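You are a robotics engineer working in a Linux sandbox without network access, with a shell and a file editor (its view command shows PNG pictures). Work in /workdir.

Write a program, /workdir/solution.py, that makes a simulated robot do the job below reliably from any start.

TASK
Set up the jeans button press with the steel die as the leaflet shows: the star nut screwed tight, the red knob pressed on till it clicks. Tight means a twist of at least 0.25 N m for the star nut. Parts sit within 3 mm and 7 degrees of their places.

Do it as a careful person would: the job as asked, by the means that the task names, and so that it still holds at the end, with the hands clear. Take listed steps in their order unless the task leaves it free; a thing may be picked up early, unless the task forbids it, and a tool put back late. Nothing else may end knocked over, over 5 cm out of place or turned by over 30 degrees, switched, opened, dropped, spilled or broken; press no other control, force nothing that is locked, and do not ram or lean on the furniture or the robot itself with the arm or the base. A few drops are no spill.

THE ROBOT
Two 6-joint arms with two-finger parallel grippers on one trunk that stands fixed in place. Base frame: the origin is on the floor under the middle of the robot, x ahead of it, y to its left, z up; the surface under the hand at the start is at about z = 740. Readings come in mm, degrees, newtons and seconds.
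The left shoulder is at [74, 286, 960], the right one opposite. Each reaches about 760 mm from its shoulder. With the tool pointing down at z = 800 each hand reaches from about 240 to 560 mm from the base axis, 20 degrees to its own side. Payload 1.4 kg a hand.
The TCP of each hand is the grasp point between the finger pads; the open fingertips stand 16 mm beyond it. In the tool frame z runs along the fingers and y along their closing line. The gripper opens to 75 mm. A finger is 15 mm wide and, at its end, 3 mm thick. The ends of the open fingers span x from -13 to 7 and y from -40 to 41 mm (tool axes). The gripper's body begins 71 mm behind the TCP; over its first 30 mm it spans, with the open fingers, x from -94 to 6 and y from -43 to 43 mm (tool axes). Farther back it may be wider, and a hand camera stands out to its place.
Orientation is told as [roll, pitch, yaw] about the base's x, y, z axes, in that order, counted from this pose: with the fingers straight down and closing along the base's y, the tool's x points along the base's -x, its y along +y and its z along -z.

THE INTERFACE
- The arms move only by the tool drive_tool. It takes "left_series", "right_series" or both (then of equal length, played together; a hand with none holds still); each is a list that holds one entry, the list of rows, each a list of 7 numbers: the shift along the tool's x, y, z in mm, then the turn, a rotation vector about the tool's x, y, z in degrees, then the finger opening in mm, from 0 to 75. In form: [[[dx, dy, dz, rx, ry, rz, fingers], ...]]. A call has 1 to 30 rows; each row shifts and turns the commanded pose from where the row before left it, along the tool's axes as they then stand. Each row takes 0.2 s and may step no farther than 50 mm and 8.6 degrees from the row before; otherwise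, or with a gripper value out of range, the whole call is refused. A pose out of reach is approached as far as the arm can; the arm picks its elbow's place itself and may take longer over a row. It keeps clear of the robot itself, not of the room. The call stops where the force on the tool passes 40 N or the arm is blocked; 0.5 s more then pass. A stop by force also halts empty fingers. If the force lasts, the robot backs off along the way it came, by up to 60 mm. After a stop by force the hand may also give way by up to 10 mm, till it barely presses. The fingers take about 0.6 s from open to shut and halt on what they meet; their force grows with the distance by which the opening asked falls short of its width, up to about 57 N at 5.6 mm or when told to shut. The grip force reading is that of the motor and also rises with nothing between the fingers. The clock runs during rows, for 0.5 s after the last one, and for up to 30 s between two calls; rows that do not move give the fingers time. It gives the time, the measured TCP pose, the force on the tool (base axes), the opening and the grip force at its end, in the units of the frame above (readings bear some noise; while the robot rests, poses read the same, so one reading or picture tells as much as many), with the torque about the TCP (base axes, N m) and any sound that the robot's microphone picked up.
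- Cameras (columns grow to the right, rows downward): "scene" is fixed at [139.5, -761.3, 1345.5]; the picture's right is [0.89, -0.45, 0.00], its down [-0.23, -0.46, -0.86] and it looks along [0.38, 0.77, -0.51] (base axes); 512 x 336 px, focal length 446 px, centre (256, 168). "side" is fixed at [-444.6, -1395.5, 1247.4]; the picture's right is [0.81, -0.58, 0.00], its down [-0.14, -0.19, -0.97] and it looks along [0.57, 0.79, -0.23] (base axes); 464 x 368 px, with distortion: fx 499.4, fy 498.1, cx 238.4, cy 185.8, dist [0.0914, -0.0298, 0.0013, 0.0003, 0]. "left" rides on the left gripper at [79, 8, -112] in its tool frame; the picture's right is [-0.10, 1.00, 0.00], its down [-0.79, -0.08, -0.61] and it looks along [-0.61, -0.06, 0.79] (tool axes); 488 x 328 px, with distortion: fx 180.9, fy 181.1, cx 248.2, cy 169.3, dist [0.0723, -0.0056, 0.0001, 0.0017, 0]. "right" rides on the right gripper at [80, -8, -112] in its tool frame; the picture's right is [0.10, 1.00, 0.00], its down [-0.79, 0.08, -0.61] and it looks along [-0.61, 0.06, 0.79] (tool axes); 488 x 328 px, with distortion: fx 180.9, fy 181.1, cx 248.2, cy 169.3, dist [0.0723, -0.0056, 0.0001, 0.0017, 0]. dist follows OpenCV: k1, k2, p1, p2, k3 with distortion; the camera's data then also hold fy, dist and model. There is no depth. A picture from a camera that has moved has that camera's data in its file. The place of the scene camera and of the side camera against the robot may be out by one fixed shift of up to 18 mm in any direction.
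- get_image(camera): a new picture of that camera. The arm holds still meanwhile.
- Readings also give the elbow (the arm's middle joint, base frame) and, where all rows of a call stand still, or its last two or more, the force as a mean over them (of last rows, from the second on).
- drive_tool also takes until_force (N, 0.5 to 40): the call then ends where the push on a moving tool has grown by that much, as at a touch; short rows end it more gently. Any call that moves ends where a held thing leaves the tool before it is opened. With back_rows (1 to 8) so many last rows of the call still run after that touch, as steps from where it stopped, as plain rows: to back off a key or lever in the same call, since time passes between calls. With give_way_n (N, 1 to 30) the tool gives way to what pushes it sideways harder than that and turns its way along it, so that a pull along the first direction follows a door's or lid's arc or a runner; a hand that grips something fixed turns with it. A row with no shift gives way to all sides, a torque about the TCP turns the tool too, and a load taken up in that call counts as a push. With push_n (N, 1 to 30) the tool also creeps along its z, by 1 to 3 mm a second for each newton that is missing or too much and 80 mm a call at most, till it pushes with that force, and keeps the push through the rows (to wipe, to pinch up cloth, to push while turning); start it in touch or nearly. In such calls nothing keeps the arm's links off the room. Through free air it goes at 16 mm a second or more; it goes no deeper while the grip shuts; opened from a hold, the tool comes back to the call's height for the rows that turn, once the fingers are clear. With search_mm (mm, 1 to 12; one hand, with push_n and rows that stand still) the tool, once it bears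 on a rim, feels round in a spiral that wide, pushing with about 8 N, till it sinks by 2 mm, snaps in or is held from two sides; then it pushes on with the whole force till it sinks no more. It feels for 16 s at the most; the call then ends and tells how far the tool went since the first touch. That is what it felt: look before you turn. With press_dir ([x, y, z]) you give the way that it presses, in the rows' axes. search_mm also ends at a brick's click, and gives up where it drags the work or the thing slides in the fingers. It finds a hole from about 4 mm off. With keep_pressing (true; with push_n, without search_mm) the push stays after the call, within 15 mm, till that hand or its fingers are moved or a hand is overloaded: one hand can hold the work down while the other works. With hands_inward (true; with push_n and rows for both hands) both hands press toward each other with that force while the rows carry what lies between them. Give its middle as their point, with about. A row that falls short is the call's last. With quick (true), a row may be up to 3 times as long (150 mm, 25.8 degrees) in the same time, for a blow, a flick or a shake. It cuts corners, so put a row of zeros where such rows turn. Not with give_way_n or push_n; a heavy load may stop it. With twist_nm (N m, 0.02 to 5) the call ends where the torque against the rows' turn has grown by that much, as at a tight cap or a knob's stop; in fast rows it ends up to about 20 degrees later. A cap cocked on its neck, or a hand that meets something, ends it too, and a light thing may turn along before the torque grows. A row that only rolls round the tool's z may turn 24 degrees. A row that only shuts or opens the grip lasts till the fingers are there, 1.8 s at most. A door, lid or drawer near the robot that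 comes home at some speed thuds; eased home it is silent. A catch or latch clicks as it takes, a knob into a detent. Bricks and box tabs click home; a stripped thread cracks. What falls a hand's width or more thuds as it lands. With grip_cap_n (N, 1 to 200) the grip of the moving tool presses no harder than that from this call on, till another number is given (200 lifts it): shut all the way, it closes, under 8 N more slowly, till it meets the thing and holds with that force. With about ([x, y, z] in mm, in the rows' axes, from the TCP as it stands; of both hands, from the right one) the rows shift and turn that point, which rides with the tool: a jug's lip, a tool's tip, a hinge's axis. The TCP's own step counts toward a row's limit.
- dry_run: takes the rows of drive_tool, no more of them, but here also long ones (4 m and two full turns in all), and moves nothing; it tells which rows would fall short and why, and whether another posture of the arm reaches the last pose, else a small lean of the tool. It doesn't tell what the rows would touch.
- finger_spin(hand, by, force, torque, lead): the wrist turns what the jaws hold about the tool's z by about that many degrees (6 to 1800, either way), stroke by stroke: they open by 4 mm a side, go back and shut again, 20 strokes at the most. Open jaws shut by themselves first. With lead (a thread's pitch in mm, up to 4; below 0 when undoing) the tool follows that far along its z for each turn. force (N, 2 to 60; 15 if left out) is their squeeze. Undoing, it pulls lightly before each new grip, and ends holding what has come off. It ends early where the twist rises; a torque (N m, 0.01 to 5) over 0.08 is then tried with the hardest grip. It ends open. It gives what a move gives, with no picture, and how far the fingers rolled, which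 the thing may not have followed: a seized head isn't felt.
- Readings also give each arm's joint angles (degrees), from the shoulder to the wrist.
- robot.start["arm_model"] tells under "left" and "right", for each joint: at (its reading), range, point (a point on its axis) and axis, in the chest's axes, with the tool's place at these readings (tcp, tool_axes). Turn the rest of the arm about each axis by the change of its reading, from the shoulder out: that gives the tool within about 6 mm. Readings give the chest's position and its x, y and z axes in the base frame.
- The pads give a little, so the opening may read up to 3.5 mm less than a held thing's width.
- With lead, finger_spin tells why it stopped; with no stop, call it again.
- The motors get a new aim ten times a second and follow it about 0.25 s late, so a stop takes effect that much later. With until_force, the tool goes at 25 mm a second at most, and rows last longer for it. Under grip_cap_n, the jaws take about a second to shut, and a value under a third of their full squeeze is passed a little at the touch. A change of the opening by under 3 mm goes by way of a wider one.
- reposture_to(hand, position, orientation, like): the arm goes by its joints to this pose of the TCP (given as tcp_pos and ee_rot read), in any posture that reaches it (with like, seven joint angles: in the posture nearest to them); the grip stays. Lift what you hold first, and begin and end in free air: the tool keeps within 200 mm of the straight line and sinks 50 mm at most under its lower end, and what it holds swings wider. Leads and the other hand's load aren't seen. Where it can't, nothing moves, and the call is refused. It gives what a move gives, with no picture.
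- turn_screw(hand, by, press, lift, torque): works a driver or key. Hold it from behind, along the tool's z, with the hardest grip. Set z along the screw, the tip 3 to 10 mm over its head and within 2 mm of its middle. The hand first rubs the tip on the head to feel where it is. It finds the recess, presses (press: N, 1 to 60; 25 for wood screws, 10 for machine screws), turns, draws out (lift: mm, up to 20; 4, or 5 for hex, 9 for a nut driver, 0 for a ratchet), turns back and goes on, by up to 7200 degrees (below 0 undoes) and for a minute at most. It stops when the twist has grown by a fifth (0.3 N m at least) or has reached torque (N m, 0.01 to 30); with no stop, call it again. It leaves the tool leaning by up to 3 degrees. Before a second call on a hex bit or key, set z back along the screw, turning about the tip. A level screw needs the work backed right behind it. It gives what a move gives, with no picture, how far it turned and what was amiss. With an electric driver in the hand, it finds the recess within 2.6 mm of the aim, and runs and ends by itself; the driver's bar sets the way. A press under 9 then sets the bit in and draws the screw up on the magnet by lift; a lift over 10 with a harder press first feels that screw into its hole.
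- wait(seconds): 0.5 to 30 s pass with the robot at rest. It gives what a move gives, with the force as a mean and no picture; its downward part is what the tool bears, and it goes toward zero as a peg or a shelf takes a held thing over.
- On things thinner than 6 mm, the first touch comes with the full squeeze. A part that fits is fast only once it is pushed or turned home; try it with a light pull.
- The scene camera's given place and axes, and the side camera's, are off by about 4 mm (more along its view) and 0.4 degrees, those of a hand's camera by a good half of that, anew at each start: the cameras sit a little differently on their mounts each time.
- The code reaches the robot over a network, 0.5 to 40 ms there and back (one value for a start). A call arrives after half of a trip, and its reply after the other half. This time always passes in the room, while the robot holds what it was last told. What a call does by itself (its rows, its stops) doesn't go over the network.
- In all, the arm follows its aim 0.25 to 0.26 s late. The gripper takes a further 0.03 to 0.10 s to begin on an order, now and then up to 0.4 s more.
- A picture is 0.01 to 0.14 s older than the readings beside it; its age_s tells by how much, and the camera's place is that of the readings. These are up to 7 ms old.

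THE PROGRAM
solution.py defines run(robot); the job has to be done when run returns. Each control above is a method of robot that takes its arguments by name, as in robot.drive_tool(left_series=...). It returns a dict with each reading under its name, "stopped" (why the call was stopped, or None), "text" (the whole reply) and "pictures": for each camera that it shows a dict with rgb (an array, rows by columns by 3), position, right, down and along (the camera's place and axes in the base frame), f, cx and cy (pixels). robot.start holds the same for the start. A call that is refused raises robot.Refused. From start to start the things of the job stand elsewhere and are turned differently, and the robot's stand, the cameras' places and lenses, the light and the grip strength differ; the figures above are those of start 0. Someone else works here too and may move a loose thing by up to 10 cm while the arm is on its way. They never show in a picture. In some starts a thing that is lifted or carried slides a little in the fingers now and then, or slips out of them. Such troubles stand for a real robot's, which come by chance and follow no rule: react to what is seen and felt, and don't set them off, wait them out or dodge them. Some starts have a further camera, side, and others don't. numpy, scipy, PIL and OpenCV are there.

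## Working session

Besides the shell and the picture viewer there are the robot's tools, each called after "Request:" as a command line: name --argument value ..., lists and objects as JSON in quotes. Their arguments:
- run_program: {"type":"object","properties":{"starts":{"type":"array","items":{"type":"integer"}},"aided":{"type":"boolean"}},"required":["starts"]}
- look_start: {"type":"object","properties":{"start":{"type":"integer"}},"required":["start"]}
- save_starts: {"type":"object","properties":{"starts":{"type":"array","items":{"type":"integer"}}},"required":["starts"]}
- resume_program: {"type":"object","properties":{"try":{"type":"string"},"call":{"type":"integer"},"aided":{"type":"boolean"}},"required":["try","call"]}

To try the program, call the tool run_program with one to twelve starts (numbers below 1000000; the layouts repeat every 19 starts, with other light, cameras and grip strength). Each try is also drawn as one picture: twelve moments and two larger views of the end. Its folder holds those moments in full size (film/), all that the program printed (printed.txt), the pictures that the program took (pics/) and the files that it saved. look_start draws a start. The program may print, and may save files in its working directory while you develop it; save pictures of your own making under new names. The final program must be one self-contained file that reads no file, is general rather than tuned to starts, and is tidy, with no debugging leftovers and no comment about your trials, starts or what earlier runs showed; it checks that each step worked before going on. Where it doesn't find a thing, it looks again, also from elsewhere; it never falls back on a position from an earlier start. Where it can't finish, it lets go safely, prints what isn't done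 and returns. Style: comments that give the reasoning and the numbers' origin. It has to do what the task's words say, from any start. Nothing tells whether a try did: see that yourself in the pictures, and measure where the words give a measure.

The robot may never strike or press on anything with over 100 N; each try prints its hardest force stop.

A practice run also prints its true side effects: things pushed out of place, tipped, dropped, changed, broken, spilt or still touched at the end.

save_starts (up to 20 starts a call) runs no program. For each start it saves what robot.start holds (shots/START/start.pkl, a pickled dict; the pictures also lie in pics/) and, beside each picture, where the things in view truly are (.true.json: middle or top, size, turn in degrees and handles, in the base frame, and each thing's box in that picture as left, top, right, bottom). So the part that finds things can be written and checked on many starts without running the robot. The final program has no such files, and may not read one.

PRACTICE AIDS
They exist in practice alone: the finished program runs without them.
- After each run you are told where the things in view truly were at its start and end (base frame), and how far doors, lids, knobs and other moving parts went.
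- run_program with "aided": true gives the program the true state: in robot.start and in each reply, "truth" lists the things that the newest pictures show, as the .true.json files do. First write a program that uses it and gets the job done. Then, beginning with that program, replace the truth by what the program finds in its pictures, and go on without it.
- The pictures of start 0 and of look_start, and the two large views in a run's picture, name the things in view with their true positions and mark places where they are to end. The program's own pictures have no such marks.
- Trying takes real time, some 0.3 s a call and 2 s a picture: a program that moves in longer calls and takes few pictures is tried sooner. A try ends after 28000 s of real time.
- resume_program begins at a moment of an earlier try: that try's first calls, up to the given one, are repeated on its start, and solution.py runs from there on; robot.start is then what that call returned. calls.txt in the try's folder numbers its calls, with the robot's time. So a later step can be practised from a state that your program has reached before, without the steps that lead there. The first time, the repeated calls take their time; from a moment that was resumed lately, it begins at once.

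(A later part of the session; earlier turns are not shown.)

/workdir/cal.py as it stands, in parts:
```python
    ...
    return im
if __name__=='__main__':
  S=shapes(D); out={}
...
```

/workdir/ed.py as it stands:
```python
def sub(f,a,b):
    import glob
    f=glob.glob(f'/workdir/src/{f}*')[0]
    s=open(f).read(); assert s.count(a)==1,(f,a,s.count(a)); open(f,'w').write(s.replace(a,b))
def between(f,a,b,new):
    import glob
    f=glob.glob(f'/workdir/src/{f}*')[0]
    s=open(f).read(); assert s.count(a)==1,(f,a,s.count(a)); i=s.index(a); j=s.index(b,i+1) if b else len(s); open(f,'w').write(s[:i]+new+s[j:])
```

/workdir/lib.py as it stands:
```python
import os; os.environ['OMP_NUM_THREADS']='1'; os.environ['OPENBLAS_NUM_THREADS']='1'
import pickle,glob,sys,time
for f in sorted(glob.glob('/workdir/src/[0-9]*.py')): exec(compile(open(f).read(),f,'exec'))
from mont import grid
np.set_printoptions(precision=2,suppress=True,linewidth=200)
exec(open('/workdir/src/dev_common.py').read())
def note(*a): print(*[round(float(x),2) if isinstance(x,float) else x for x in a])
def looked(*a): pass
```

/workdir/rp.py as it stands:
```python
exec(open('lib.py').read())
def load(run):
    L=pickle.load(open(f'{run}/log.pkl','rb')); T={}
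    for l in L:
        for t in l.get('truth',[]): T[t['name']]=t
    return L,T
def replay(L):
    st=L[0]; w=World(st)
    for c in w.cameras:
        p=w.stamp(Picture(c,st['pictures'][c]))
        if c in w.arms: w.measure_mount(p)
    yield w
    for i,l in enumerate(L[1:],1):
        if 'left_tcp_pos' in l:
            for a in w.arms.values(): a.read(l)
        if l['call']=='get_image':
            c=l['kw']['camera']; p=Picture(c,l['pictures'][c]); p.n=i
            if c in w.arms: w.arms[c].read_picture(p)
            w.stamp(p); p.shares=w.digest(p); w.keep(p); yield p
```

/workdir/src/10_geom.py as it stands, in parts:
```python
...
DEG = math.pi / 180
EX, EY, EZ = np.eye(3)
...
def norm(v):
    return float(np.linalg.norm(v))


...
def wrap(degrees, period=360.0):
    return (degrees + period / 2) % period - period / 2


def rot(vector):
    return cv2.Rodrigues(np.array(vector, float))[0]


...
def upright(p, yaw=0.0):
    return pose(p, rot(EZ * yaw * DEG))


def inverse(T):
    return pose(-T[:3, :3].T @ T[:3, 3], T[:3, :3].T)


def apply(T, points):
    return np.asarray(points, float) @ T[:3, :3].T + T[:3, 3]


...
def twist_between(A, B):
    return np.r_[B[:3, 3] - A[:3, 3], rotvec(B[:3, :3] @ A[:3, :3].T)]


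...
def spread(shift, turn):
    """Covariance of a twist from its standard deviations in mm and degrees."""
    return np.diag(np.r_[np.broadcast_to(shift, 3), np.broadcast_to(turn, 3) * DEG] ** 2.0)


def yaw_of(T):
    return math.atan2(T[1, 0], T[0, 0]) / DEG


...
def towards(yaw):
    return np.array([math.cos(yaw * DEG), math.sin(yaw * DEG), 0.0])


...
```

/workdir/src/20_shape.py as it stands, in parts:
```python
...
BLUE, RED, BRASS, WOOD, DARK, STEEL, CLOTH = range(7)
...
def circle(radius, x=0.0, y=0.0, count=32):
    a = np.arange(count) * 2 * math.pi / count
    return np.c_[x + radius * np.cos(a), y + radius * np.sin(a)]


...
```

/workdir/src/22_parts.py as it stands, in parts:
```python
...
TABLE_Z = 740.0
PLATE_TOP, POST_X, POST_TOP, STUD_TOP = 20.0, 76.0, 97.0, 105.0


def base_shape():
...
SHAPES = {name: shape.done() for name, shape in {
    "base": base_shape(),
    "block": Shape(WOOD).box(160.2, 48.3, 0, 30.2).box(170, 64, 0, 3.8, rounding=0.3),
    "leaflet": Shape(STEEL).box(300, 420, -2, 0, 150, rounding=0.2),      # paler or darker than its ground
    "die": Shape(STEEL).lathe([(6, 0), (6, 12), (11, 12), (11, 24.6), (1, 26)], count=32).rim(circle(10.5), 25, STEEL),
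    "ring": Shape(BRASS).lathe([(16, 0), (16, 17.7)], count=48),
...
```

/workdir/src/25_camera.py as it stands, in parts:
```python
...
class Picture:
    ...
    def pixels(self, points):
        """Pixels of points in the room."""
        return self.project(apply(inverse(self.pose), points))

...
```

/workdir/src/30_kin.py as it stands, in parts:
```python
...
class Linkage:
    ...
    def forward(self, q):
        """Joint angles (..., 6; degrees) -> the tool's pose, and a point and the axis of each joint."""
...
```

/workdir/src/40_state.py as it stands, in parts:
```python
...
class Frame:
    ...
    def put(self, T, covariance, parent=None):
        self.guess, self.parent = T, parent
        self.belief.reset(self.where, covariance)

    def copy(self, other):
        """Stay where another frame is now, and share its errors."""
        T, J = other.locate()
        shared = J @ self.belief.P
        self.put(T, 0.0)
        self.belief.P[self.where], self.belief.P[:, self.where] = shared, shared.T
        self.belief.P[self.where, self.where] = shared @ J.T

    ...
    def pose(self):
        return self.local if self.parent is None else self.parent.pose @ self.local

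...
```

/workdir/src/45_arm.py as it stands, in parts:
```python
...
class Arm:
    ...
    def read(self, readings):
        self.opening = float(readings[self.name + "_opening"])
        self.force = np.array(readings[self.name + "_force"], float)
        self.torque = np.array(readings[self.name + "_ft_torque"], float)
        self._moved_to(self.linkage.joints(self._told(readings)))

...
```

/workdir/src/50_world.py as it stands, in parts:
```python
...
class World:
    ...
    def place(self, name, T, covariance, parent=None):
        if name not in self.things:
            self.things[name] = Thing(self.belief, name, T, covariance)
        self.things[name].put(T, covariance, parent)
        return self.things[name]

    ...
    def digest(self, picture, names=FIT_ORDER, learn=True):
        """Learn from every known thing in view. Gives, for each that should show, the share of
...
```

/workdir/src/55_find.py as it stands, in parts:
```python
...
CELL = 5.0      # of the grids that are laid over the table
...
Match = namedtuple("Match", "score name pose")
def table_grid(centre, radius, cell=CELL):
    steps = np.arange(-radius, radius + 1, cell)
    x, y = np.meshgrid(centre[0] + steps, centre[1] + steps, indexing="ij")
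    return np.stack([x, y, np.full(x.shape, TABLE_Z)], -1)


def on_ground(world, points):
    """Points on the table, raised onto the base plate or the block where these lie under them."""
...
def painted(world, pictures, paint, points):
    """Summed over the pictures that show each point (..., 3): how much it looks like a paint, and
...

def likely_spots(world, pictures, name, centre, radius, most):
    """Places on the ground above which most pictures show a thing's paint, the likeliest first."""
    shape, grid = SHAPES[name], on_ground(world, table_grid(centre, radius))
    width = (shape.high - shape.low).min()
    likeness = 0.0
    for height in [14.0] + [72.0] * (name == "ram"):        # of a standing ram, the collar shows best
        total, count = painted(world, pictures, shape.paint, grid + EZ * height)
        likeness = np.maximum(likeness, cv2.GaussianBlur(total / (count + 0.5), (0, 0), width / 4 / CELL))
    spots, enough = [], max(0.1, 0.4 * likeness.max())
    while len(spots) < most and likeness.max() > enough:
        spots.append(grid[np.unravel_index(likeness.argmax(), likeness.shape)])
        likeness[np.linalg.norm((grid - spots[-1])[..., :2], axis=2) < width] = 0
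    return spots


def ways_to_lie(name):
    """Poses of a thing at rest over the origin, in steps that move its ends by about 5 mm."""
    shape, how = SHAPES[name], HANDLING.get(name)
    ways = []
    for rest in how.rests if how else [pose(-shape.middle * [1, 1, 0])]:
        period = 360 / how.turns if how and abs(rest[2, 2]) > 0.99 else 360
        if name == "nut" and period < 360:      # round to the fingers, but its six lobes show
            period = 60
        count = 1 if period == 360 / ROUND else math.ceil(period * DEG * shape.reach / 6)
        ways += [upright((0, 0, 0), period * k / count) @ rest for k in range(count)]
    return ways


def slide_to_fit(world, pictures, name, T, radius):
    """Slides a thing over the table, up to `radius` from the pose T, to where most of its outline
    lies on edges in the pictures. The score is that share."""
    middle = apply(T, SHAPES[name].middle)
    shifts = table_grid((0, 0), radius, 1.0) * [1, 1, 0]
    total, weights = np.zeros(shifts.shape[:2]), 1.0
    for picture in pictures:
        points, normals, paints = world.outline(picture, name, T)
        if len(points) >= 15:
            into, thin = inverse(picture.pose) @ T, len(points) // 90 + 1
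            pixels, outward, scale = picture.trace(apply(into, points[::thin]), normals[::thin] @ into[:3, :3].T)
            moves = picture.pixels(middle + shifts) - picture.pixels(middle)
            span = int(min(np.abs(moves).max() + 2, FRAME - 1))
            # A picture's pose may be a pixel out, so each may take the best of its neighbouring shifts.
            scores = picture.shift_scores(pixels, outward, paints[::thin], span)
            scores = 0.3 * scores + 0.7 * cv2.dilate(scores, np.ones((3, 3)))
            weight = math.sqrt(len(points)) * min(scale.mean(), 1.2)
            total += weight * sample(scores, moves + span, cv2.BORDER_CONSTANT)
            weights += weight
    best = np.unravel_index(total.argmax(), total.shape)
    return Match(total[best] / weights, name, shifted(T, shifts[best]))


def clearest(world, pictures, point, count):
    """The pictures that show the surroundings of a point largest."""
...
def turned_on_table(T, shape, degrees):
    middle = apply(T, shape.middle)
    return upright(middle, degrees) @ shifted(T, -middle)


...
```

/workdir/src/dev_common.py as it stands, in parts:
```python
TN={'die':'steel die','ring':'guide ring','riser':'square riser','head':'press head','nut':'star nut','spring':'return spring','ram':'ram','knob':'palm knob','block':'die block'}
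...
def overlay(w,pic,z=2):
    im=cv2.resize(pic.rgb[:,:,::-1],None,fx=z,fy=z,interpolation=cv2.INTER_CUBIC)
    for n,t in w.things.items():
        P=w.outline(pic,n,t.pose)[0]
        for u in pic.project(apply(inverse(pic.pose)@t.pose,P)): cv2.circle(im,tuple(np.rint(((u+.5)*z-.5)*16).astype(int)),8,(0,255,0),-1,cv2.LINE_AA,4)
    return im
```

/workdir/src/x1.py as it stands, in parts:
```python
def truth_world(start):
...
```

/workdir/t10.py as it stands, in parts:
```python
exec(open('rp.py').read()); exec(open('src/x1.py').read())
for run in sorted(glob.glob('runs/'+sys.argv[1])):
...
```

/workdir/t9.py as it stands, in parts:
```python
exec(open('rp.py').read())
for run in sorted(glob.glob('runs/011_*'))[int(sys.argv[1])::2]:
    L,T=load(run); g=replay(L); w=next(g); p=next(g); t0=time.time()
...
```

```bash
cd /workdir; cat > t12.py <<'E'
exec(open('rp.py').read()); exec(open('src/x1.py').read())
L,T=load('runs/012_start31'); g=replay(L); w=next(g); L[0]['truth']=list(T.values()); tw=truth_world(L[0])
for n,t in tw.things.items(): w.place(n,t.pose,spread([.5,.5,.05],[.02,.02,.5]))
for p in g:
    if p.camera!='right': continue
    a=w.arms[p.camera]
    x,P=w.belief.x.copy(),w.belief.P.copy(); T0=p.frame.pose
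    p.frame.put(T0,spread(12,2)); w.digest(p); p.frame.put(p.frame.pose,spread(3,.7)); s2=w.digest(p)
    tool=p.frame.pose@inverse(a.camera.local); told=a.linkage.forward(a.q)[0]
    print(p.n,a.q.round(),np.mean(list(s2.values())).round(2),'true-told',(twist_between(told,tool)*[1,1,1,57,57,57]).round(1),'pred', twist_between(told,a.pose)[:3].round(1))
    w.belief.x,w.belief.P=x,P
E
python3 t12.py
```

```text
5 [  39.   41.   68.   77.   90. -101.] 0.81 true-told [-5.1 12.5 -0.7  3.  -4.6 -0.1] pred [-4.3 12.  -0.7]
7 [  39.   41.   68.   77.   90. -101.] 0.81 true-told [-5.1 12.9 -0.4  3.1 -4.6 -0.1] pred [-4.5 12.6 -0.5]
9 [ -8.  30.  96.  34.  75. -29.] 0.79 true-told [ 0.  -2.3  7.2 -1.2 -5.2  0.3] pred [-0.  -2.6  7. ]
11 [ -8.  30.  96.  34.  75. -29.] 0.79 true-told [ 0.2 -2.4  7.5 -1.2 -5.3  0.2] pred [ 0.2 -2.6  7.3]
13 [ 16.  13. 116.  46.  88. -13.] 0.62 true-told [ 1.2  5.   0.8  1.5 -5.5 -0.2] pred [1.4 5.3 1.3]
15 [ 16.  13. 116.  46.  88. -13.] 0.64 true-told [ 0.9  4.8  0.6  1.4 -5.5 -0.1] pred [1.1 5.  0.9]
17 [ 20.  42.  70.  50.  65. -48.] 0.72 true-told [-4.1  6.5  6.6  1.  -5.2 -0.3] pred [-3.5  6.3  6. ]
19 [ 20.  42.  70.  50.  65. -48.] 0.73 true-told [-2.9  6.   6.3  1.3 -5.2 -0.1] pred [-2.8  6.2  6. ]
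21 [ 20.  48.  59.  53.  65. -48.] 0.77 true-told [-3.2  4.6  6.6  1.4 -5.2 -0.2] pred [-2.9  5.1  6.6]
23 [ 20.  48.  59.  53.  65. -48.] 0.77 true-told [-3.2  5.4  6.2  1.4 -5.1 -0.2] pred [-3.1  5.6  6.3]
25 [ 19.  53.  51.  56.  63. -50.] 0.75 true-told [-4.7  6.4  6.9  1.1 -5.2 -0.1] pred [-4.2  6.6  6.2]
27 [ 19.  53.  51.  56.  64. -50.] 0.73 true-told [-4.7  6.3  6.5  1.1 -5.2 -0. ] pred [-4.5  6.5  6.2]
29 [ 18.  57.  46.  59.  63. -52.] 0.82 true-told [-5.4  5.6  5.7  1.1 -5.2  0. ] pred [-5.   5.8  5.5]
31 [ 18.  57.  46.  59.  63. -52.] 0.82 true-told [-5.6  6.1  5.3  1.1 -5.1  0.1] pred [-5.4  6.   5.4]
33 [ 17.  60.  41.  62.  61. -52.] 0.78 true-told [-6.2  5.6  5.3  0.9 -5.3  0.1] pred [-5.8  5.7  4.9]
35 [ 17.  60.  41.  62.  61. -52.] 0.79 true-told [-6.2  5.4  4.7  0.9 -5.2  0.1] pred [-6.   5.5  4.7]
37 [ 17.  63.  35.  65.  61. -52.] 0.77 true-told [-4.9  5.8  9.8  1.1 -6.1  0.1] pred [-4.6  6.4  4.6]
39 [ 17.  63.  35.  65.  61. -52.] 0.8 true-told [-8.9  4.6  3.9  0.8 -5.1  0.1] pred [-4.5  6.2  4.8]
41 [ 17.  61.  41.  62.  61. -52.] 0.76 true-told [-9.5  3.  -0.2  0.7 -4.5  0. ] pred [-3.5  4.6  4.6]
43 [ 17.  61.  42.  62.  61. -52.] 0.77 true-told [-7.8  4.8  3.1  0.9 -5.1  0.1] pred [-7.3  4.9  3.3]
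45 [ 30.  60.  40.  50.  75. -30.] 0.78 true-told [-9.1  6.4  5.7  2.  -4.2  0.1] pred [-9.2  6.6  6.2]
47 [ 30.  60.  41.  50.  75. -30.] 0.77 true-told [-8.1  7.   7.4  2.1 -4.6 -0.1] pred [-8.1  7.5  6.8]
49 [ -5.  61.  40.  77.  62. -72.] 0.71 true-told [-5.  -1.6 -0.5 -1.  -5.3  0.1] pred [-4.8 -2.5  0.5]
51 [ -5.  61.  40.  77.  62. -72.] 0.71 true-told [-4.9 -1.6 -0.1 -1.  -5.3  0.2] pred [-4.9 -2.2  0.4]
53 [ 20.  49.  59.  53.  65. -48.] 0.79 true-told [-3.4  5.2  6.6  1.3 -5.1 -0.2] pred [-3.6  5.3  6.5]
55 [ 20.  49.  59.  53.  65. -48.] 0.79 true-told [-3.6  5.5  6.7  1.2 -5.1 -0.2] pred [-3.7  5.6  6.5]
```

```bash
cd /workdir; cat > t13.py <<'E'
exec(open('rp.py').read()); exec(open('src/x1.py').read())
def full(run):
    L,T=load(run); g=replay(L); w=next(g); L[0]['truth']=list(T.values()); tw=truth_world(L[0])
    for n,t in tw.things.items():
        if t.shape.paint!=STEEL: w.place(n,t.pose,spread([1.5,1.5,.05],[.02,.02,1]))
    list(g); w.album=[p for p in w.album if np.mean(list(w.digest(p).values()) or [1])>.5]
    return w,T
if __name__=='__main__':
  rows=[]
  for run in sorted(glob.glob('runs/011_*')):
    w,T=full(run); ims=[]
    for n in ('die','spring','ram'):
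        c=np.array(T[TN[n]]['centre'])
        for p in (clearest(w,w.album,c,5)*2)[:5]:
            u=p.pixels(c); im=cv2.getRectSubPix(p.rgb[:,:,::-1].copy(),(60,60) if n!='ram' else (100,100),tuple(map(float,u))); ims.append(cv2.resize(im,(120,120),interpolation=cv2.INTER_CUBIC))
    rows.append(np.hstack(ims))
  cv2.imwrite('v/a.png',np.vstack(rows))
E
python3 t13.py
```

```text
(no output)
```

View /workdir/v/a.png

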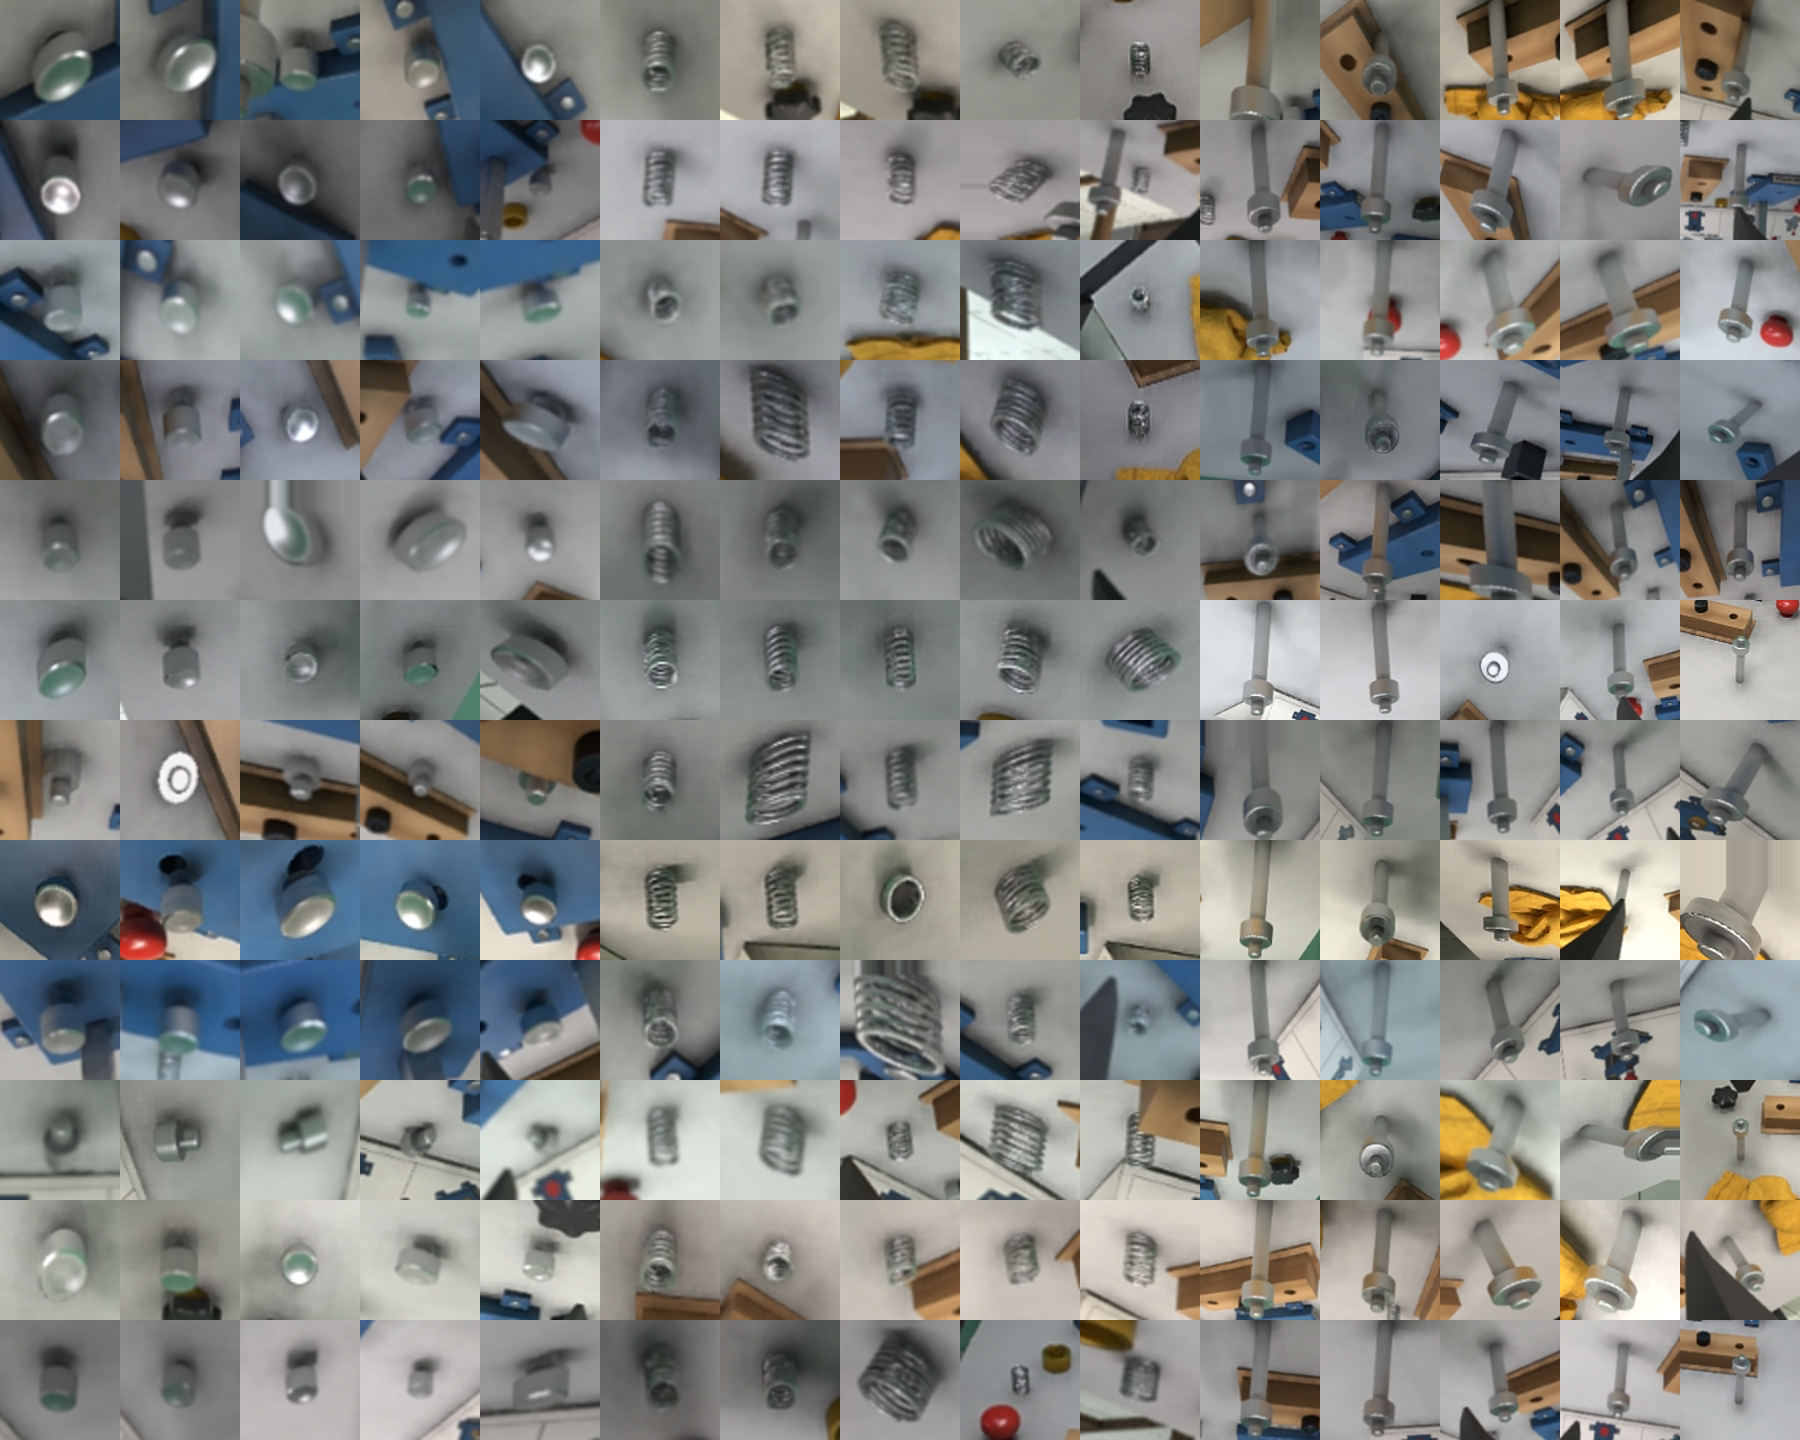

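```bash
cd /workdir; cat >> src/55_find.py <<'E'
def find_leaflet(world):
    """The leaflet stands behind the press and faces it. Only on its true plane do all pictures show
    print at the same points; that gives a first pose, which its outline then improves."""
    base, cell, lean = world.things["base"].middle, 12.0, pose(R=rot(-EY * LEAFLET_SLOPE * DEG))
    sheet = apply(lean, [[x, y, 0] for x in np.linspace(25, 265, 9) for y in np.linspace(-195, 195, 20)])
    heights, layer = np.unique(sheet[:, 2].round(), return_inverse=True)
    grid = table_grid(base, 55 * cell, cell)
    total, count = painted(world, world.album, STEEL, grid[:, :, None] + np.outer(heights, EZ))
    agreed = (total / (count + 2)) ** 2
    feet, best = table_grid(base, 33 * cell, cell).reshape(-1, 3), Match(0.0, "leaflet", None)
    for yaw in range(-100, 101, 4):
        ahead = feet[(feet - base) @ towards(yaw) > np.maximum(60, np.abs((feet - base) @ towards(yaw + 90)))]
        cells = np.rint((ahead[:, None] + apply(upright(-grid[0, 0], yaw), sheet)) / cell).astype(int).clip(0, len(grid) - 1)
        scores = agreed[cells[..., 0], cells[..., 1], layer].mean(1)
        if scores.max() > best.score:
            best = Match(scores.max(), "leaflet", upright(ahead[scores.argmax()], yaw) @ lean)
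    return best


def find_cloth(world):
    """Points on and in the T-shirt: where nearly all pictures show its yellow, in one large heap."""
    grid = table_grid(world.things["base"].middle, 600, 10.0)[:, :, None] + np.outer(np.arange(4, 70, 10), EZ)
    total, count = painted(world, world.album, CLOTH, grid)
    inside = np.cumprod((count >= 2) & (total > 0.75 * count), axis=2).astype(np.uint8)
    heap = cv2.morphologyEx(inside[..., 0], cv2.MORPH_OPEN, np.ones((5, 5)))
    return grid[inside * cv2.dilate(heap, np.ones((5, 5)))[..., None] > 0]


E
python3 - <<'E'
from ed import *
sub('22_','STUD_TOP = 20.0, 76.0, 97.0, 105.0\n','STUD_TOP = 20.0, 76.0, 97.0, 105.0\nLEAFLET_SLOPE = 54.5        # degrees; the leaflet\'s x runs up the sheet from the middle of its foot\n')
E
cat > t14.py <<'E'
__name__='x'; exec(open('t13.py').read())
ims=[]
for run in sorted(glob.glob('runs/011_*')):
    w,T=full(run); t0=time.time(); m=find_leaflet(w); t1=time.time(); t=T.get('leaflet',dict(centre=[724,18],yaw=-98)); tr=upright(t['centre'][:2]+[740],t['yaw']+90)@pose([-96.5,0,0])
    err=lambda P:np.r_[apply(inverse(tr),P[:3,3])[:2],wrap(yaw_of(P)-yaw_of(tr))].round()
    w.place('leaflet',m.pose,spread([14,14,.05],[.02,.02,4]))
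    sh=[w.digest(p,['leaflet']).get('leaflet',-1) for p in w.album]
    C=find_cloth(w)
    print(run[-2:],round(m.score,3),err(m.pose),err(w.things['leaflet'].pose),np.round(sh[:9],1),round(t1-t0,1),len(C),(C.mean(0)-T['yellow t-shirt']['centre']).round(),C[:,2].max())
    p=w.album[0]; im=overlay(w,p,1)
    for u in p.pixels(C): cv2.circle(im,tuple(u.round().astype(int)),0,(255,0,0))
    ims.append(cv2.resize(im,(480,330)))
cv2.imwrite('v/a.png',grid(ims,4))
E
python3 t14.py
```

```text
19 0.113 [-10.  -1.  -4.] [ 3. 19. -0.] [0.5 0.7 0.1 0.7 0.  0.4 0.2 0.6 0.4] 3.0 1202 [-17. -43.  -1.] 804.0
20 0.134 [1. 5. 2.] [3. 8. 0.] [0.5 0.5 0.2 0.2 0.6 0.9 0.6 0.5 0.7] 2.7 1029 [-3. -8.  3.] 804.0
21 0.136 [-21. -10.  -1.] [-0.  5.  1.] [0.4 0.2 0.3 0.3 0.4 0.4 0.6 0.4 0.4] 2.8 1001 [-17.  -2.   3.] 804.0
22 0.151 [-9. -2. -1.] [ 4. 12.  0.] [ 0.4  0.2  0.3  0.7 -1.   0.6  0.4  0.1  0.6] 3.0 1038 [-3. -4.  2.] 804.0
23 0.126 [-3. 42. -6.] [5. 9. 0.] [0.7 0.1 0.5 0.5 0.5 0.7 0.8 0.3 0.5] 2.9 1015 [ 7. -6.  2.] 804.0
25 0.155 [-6. 47. -4.] [ 6. 60. -2.] [0.5 0.2 0.3 0.4 0.3 0.3 0.3 0.3 0.3] 2.8 1236 [ -8. -33.   0.] 804.0
28 0.154 [-19.  16.   0.] [ 6. 22.  0.] [ 0.7  0.7  0.6  0.6 -1.   0.8  0.3  0.4  0.4] 2.9 1284 [ -8. -34.  -1.] 804.0
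29 0.174 [ -5. -16.   3.] [ 4.  5. -0.] [0.6 0.3 0.4 0.5 0.4 0.3 0.6 0.7 0.6] 2.9 178 [ 1. 29. -2.] 794.0
30 0.132 [-8. 49. -8.] [ 4. 41. -1.] [0.4 0.6 0.4 0.3 1.  0.2 0.7 0.5 0.3] 2.9 1180 [ -7. -38.  -1.] 804.0
31 0.113 [-14.  43.  -4.] [ 2. 26.  0.] [ 0.3  0.3  0.4  0.4 -1.   0.2  0.5  0.5  0.9] 2.5 1018 [  6. -29.   0.] 804.0
34 0.137 [-12.  45.  -5.] [ 3. 17.  0.] [0.6 0.1 0.2 0.6 0.2 0.4 0.2 0.5 0.4] 2.7 294 [-3. -0. -7.] 784.0
35 0.11 [-16.  14.  -1.] [ 4. 12. -0.] [ 0.5  0.2  0.4  0.5 -1.   0.1  0.3  0.6  0.6] 2.8 1045 [  1. -12.   1.] 804.0
```

View /workdir/v/a.png

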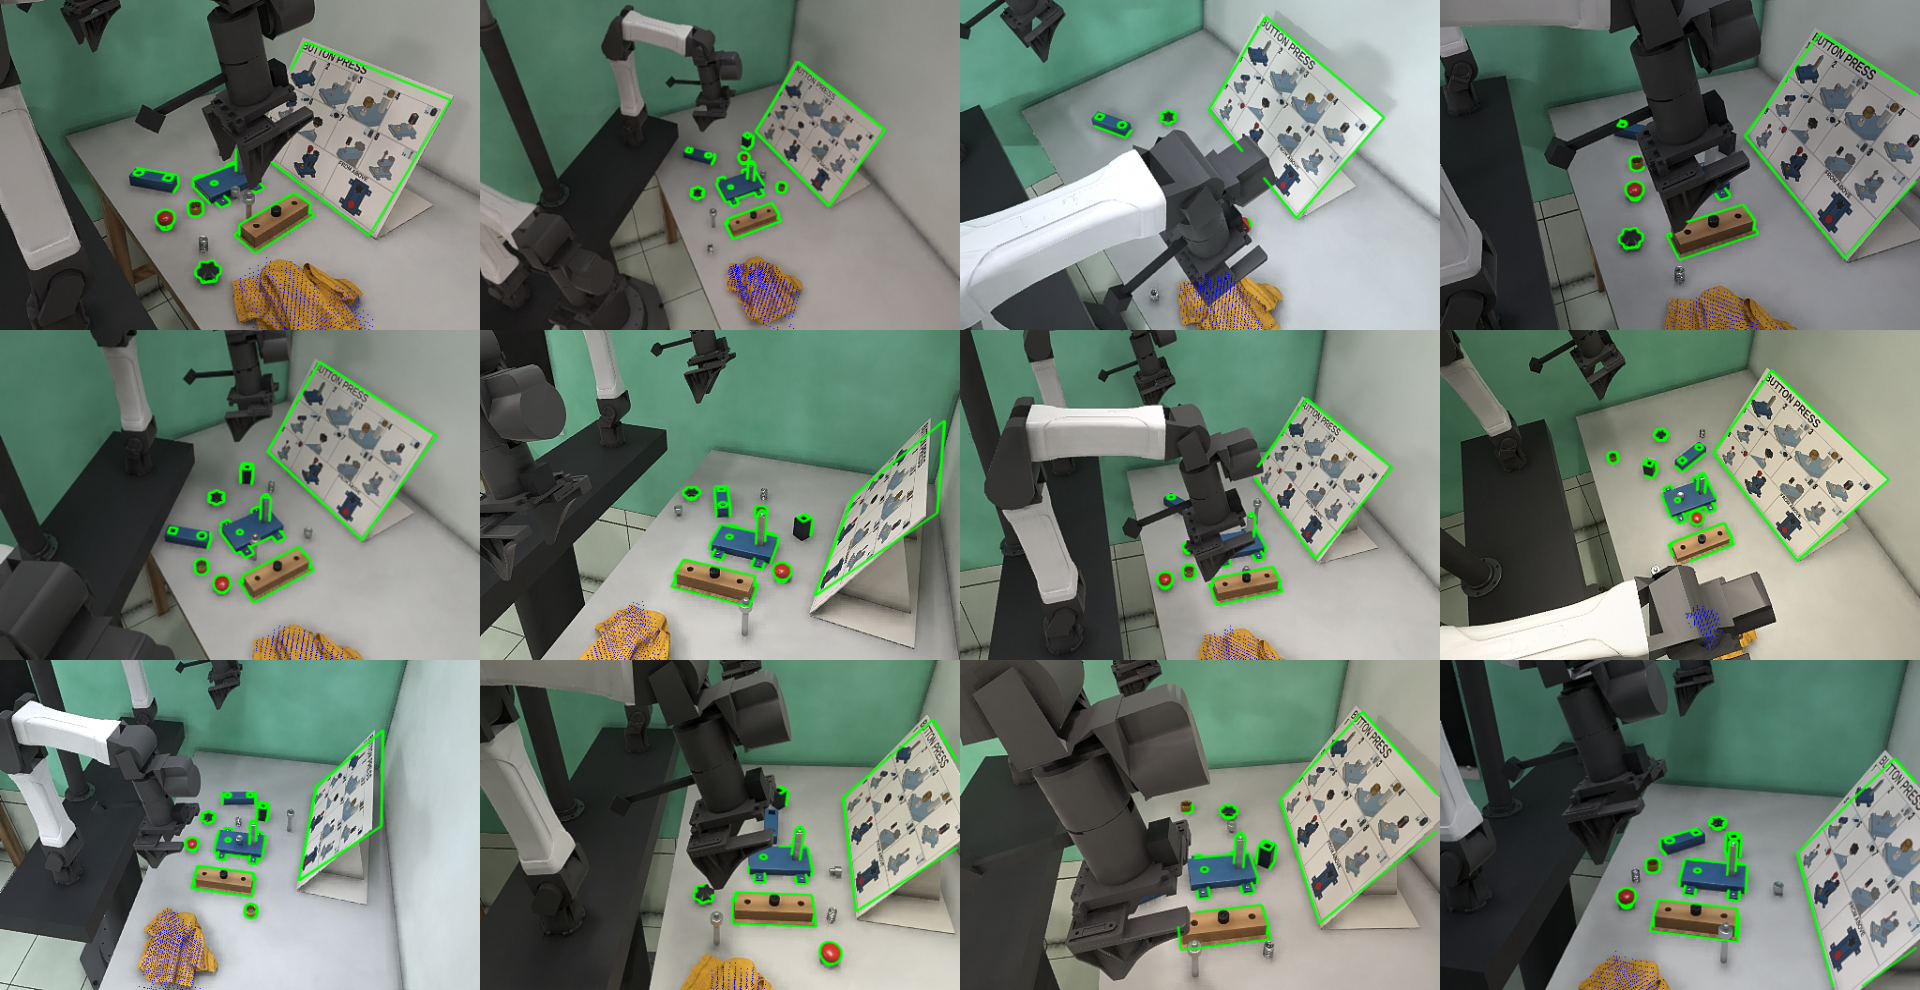

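```bash
cd /workdir; python3 - <<'E'
from ed import *
sub('55_','''yaw) @ lean)
    return best
''','''yaw) @ lean)
    # Its foot and top tell its turn and distance; then its sides tell its place along the foot.
    for radius, turns, sides in ((25, np.arange(-10, 10.1, 2), [0]), (8, np.arange(-2, 2.1, 0.8), [0]),
                                 (5, [0], range(-72, 73, 8)), (5, (-1, -0.5, 0, 0.5, 1), [0])):
        tries = [turned_on_table(best.pose @ pose(EY * side), SHAPES["leaflet"], turn) for turn in turns for side in sides]
        best = max((slide_to_fit(world, world.album, "leaflet", T, radius) for T in tries), key=lambda match: match.score)
    return best
''')
sub('55_','''    middle = apply(T, SHAPES[name].middle)
    shifts''','''    shifts''')
sub('55_','''            moves = picture''','''            middle = apply(T, points.mean(0))
            moves = picture''')
sub('55_','total > 0.75 * count','total > 0.6 * count')
between('55_','def likely_spots','def ways_to_lie','''def likely_spots(world, pictures, name, centre, radius, most):
    """Places on the ground above which most pictures show a patch of a thing's paint and size, the
    likeliest first."""
    shape, grid = SHAPES[name], on_ground(world, table_grid(centre, radius))
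    likeness = 0.0
    for height in [14.0] + [72.0] * (name == "ram"):        # of a standing ram, the collar shows best
        total, count = painted(world, pictures, shape.paint, grid + EZ * height)
        size = 6.0 if shape.paint == STEEL else shape.reach / 2.5
        patch, surround = (cv2.GaussianBlur(total / (count + 1.5), (0, 0), width / CELL) for width in (size, 3 * size))
        likeness = np.maximum(likeness, patch - surround)
    spots, enough = [], max(0.02, 0.25 * likeness.max())
    while len(spots) < most and likeness.max() > enough:
        spots.append(grid[np.unravel_index(likeness.argmax(), likeness.shape)])
        likeness[np.linalg.norm((grid - spots[-1])[..., :2], axis=2) < 3 * size] = 0
    return spots


''')
E
cat > t14.py <<'E'
__name__='x'; exec(open('t13.py').read())
for run in sorted(glob.glob('runs/011_*'))[int(sys.argv[1])::2]:
    w,T=full(run); A=w.album; w.album=A[:-6] if len(A)>14 else A[:7]; t0=time.time(); m=find_leaflet(w); t1=time.time(); t=T.get('leaflet',dict(centre=[724,18],yaw=-98)); tr=upright(t['centre'][:2]+[740],t['yaw']+90)@pose([-96.5,0,0])
    err=lambda P:np.r_[apply(inverse(tr),P[:3,3])[:2],wrap(yaw_of(P)-yaw_of(tr))].round()
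    w.place('leaflet',m.pose,spread(1,1)); C=find_cloth(w); o=[]
    pickle.dump((m.pose,C),open(run+'/leaf.pkl','wb'))
    for n in ('die','spring','ram','nut','block'):
        th=w.things.pop(n,None); S=likely_spots(w,w.album,n,w.things['base'].middle,400,30); e=[norm(s[:2]-T[TN[n]]['centre'][:2]) for s in S]
        o.append(f'{n} rank {np.argmin(e)}/{len(e)} e{min(e):.0f}')
        if th: w.things[n]=th
    print(run[-2:],round(m.score,2),err(m.pose),round(t1-t0,1),len(C),*o)
E
cat > par.sh <<'E'
python3 $1 0 $2 $3 > o0.txt 2>&1 & python3 $1 1 $2 $3 > o1.txt 2>&1; wait; cat o0.txt o1.txt
E
sh par.sh t14.py
```

```text
19 0.57 [ 5. -4.  0.] 3.2 1564 die rank 7/30 e7 spring rank 5/30 e2 ram rank 9/30 e7 nut rank 0/20 e7 block rank 0/2 e17
21 0.56 [5. 9. 1.] 3.2 1458 die rank 9/30 e5 spring rank 5/30 e3 ram rank 16/30 e3 nut rank 0/10 e1 block rank 0/2 e13
23 0.55 [3. 8. 0.] 2.9 1163 die rank 6/30 e9 spring rank 2/30 e4 ram rank 6/30 e1 nut rank 0/16 e2 block rank 0/1 e10
28 0.57 [7. 8. 0.] 3.0 1551 die rank 4/30 e3 spring rank 5/30 e2 ram rank 14/30 e2 nut rank 0/14 e8 block rank 0/2 e24
30 0.57 [ 4. 17. -0.] 3.1 1643 die rank 15/30 e3 spring rank 5/30 e2 ram rank 15/30 e6 nut rank 0/10 e0 block rank 0/1 e5
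34 0.53 [ 6. -2.  0.] 3.0 536 die rank 17/30 e10 spring rank 5/30 e4 ram rank 12/30 e5 nut rank 0/12 e3 block rank 0/1 e5
20 0.65 [ 4. -1.  0.] 2.6 1511 die rank 5/30 e7 spring rank 8/30 e10 ram rank 5/30 e3 nut rank 0/12 e4 block rank 0/2 e7
22 0.58 [-3.  1.  0.] 3.1 1402 die rank 5/30 e5 spring rank 0/30 e0 ram rank 9/30 e1 nut rank 0/30 e1 block rank 0/2 e23
25 0.58 [ 4.  7. -0.] 3.1 1511 die rank 16/30 e5 spring rank 2/30 e1 ram rank 9/30 e3 nut rank 0/21 e2 block rank 0/2 e8
29 0.61 [ 3.  5. -0.] 3.1 707 die rank 17/30 e1 spring rank 1/30 e2 ram rank 25/30 e3 nut rank 0/21 e0 block rank 0/2 e18
31 0.53 [ 3. -7.  0.] 2.5 1057 die rank 2/30 e6 spring rank 8/30 e8 ram rank 16/30 e6 nut rank 0/15 e4 block rank 0/2 e18
35 0.56 [ 5. -8.  1.] 2.7 1253 die rank 10/30 e7 spring rank 5/30 e5 ram rank 8/30 e4 nut rank 0/13 e3 block rank 0/1 e8
```

```bash
cd /workdir; cat > t15.py <<'E'
__name__='x'; exec(open('t13.py').read())
ims=[]
for s in (21,25,29,34,30,31):
    run=f'runs/011_start{s}'
    w,T=full(run); A=w.album; w.album=A[:-6] if len(A)>14 else A[:7]; P,w.clutter=pickle.load(open(run+'/leaf.pkl','rb')); w.place('leaflet',P,spread(1,1))
    G=on_ground(w,table_grid(w.things['base'].middle,400))
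    for h in (14,72):
        t,c=painted(w,w.album,STEEL,G+EZ*h); im=cv2.resize(cv2.cvtColor((t/(c+1.5)*400).clip(0,255).astype(np.uint8),cv2.COLOR_GRAY2BGR),None,fx=2.5,fy=2.5)
        for n in ('die','spring','ram'): cv2.circle(im,tuple((((np.array(T[TN[n]]['centre'])-G[0,0])/CELL+.5)*2.5)[[1,0]].astype(int)),12,{'die':(0,0,255),'spring':(0,255,0),'ram':(255,0,0)}[n])
        ims.append(im)
cv2.imwrite('v/a.png',grid(ims,4))
E
python3 t15.py
```

```text
(no output)
```

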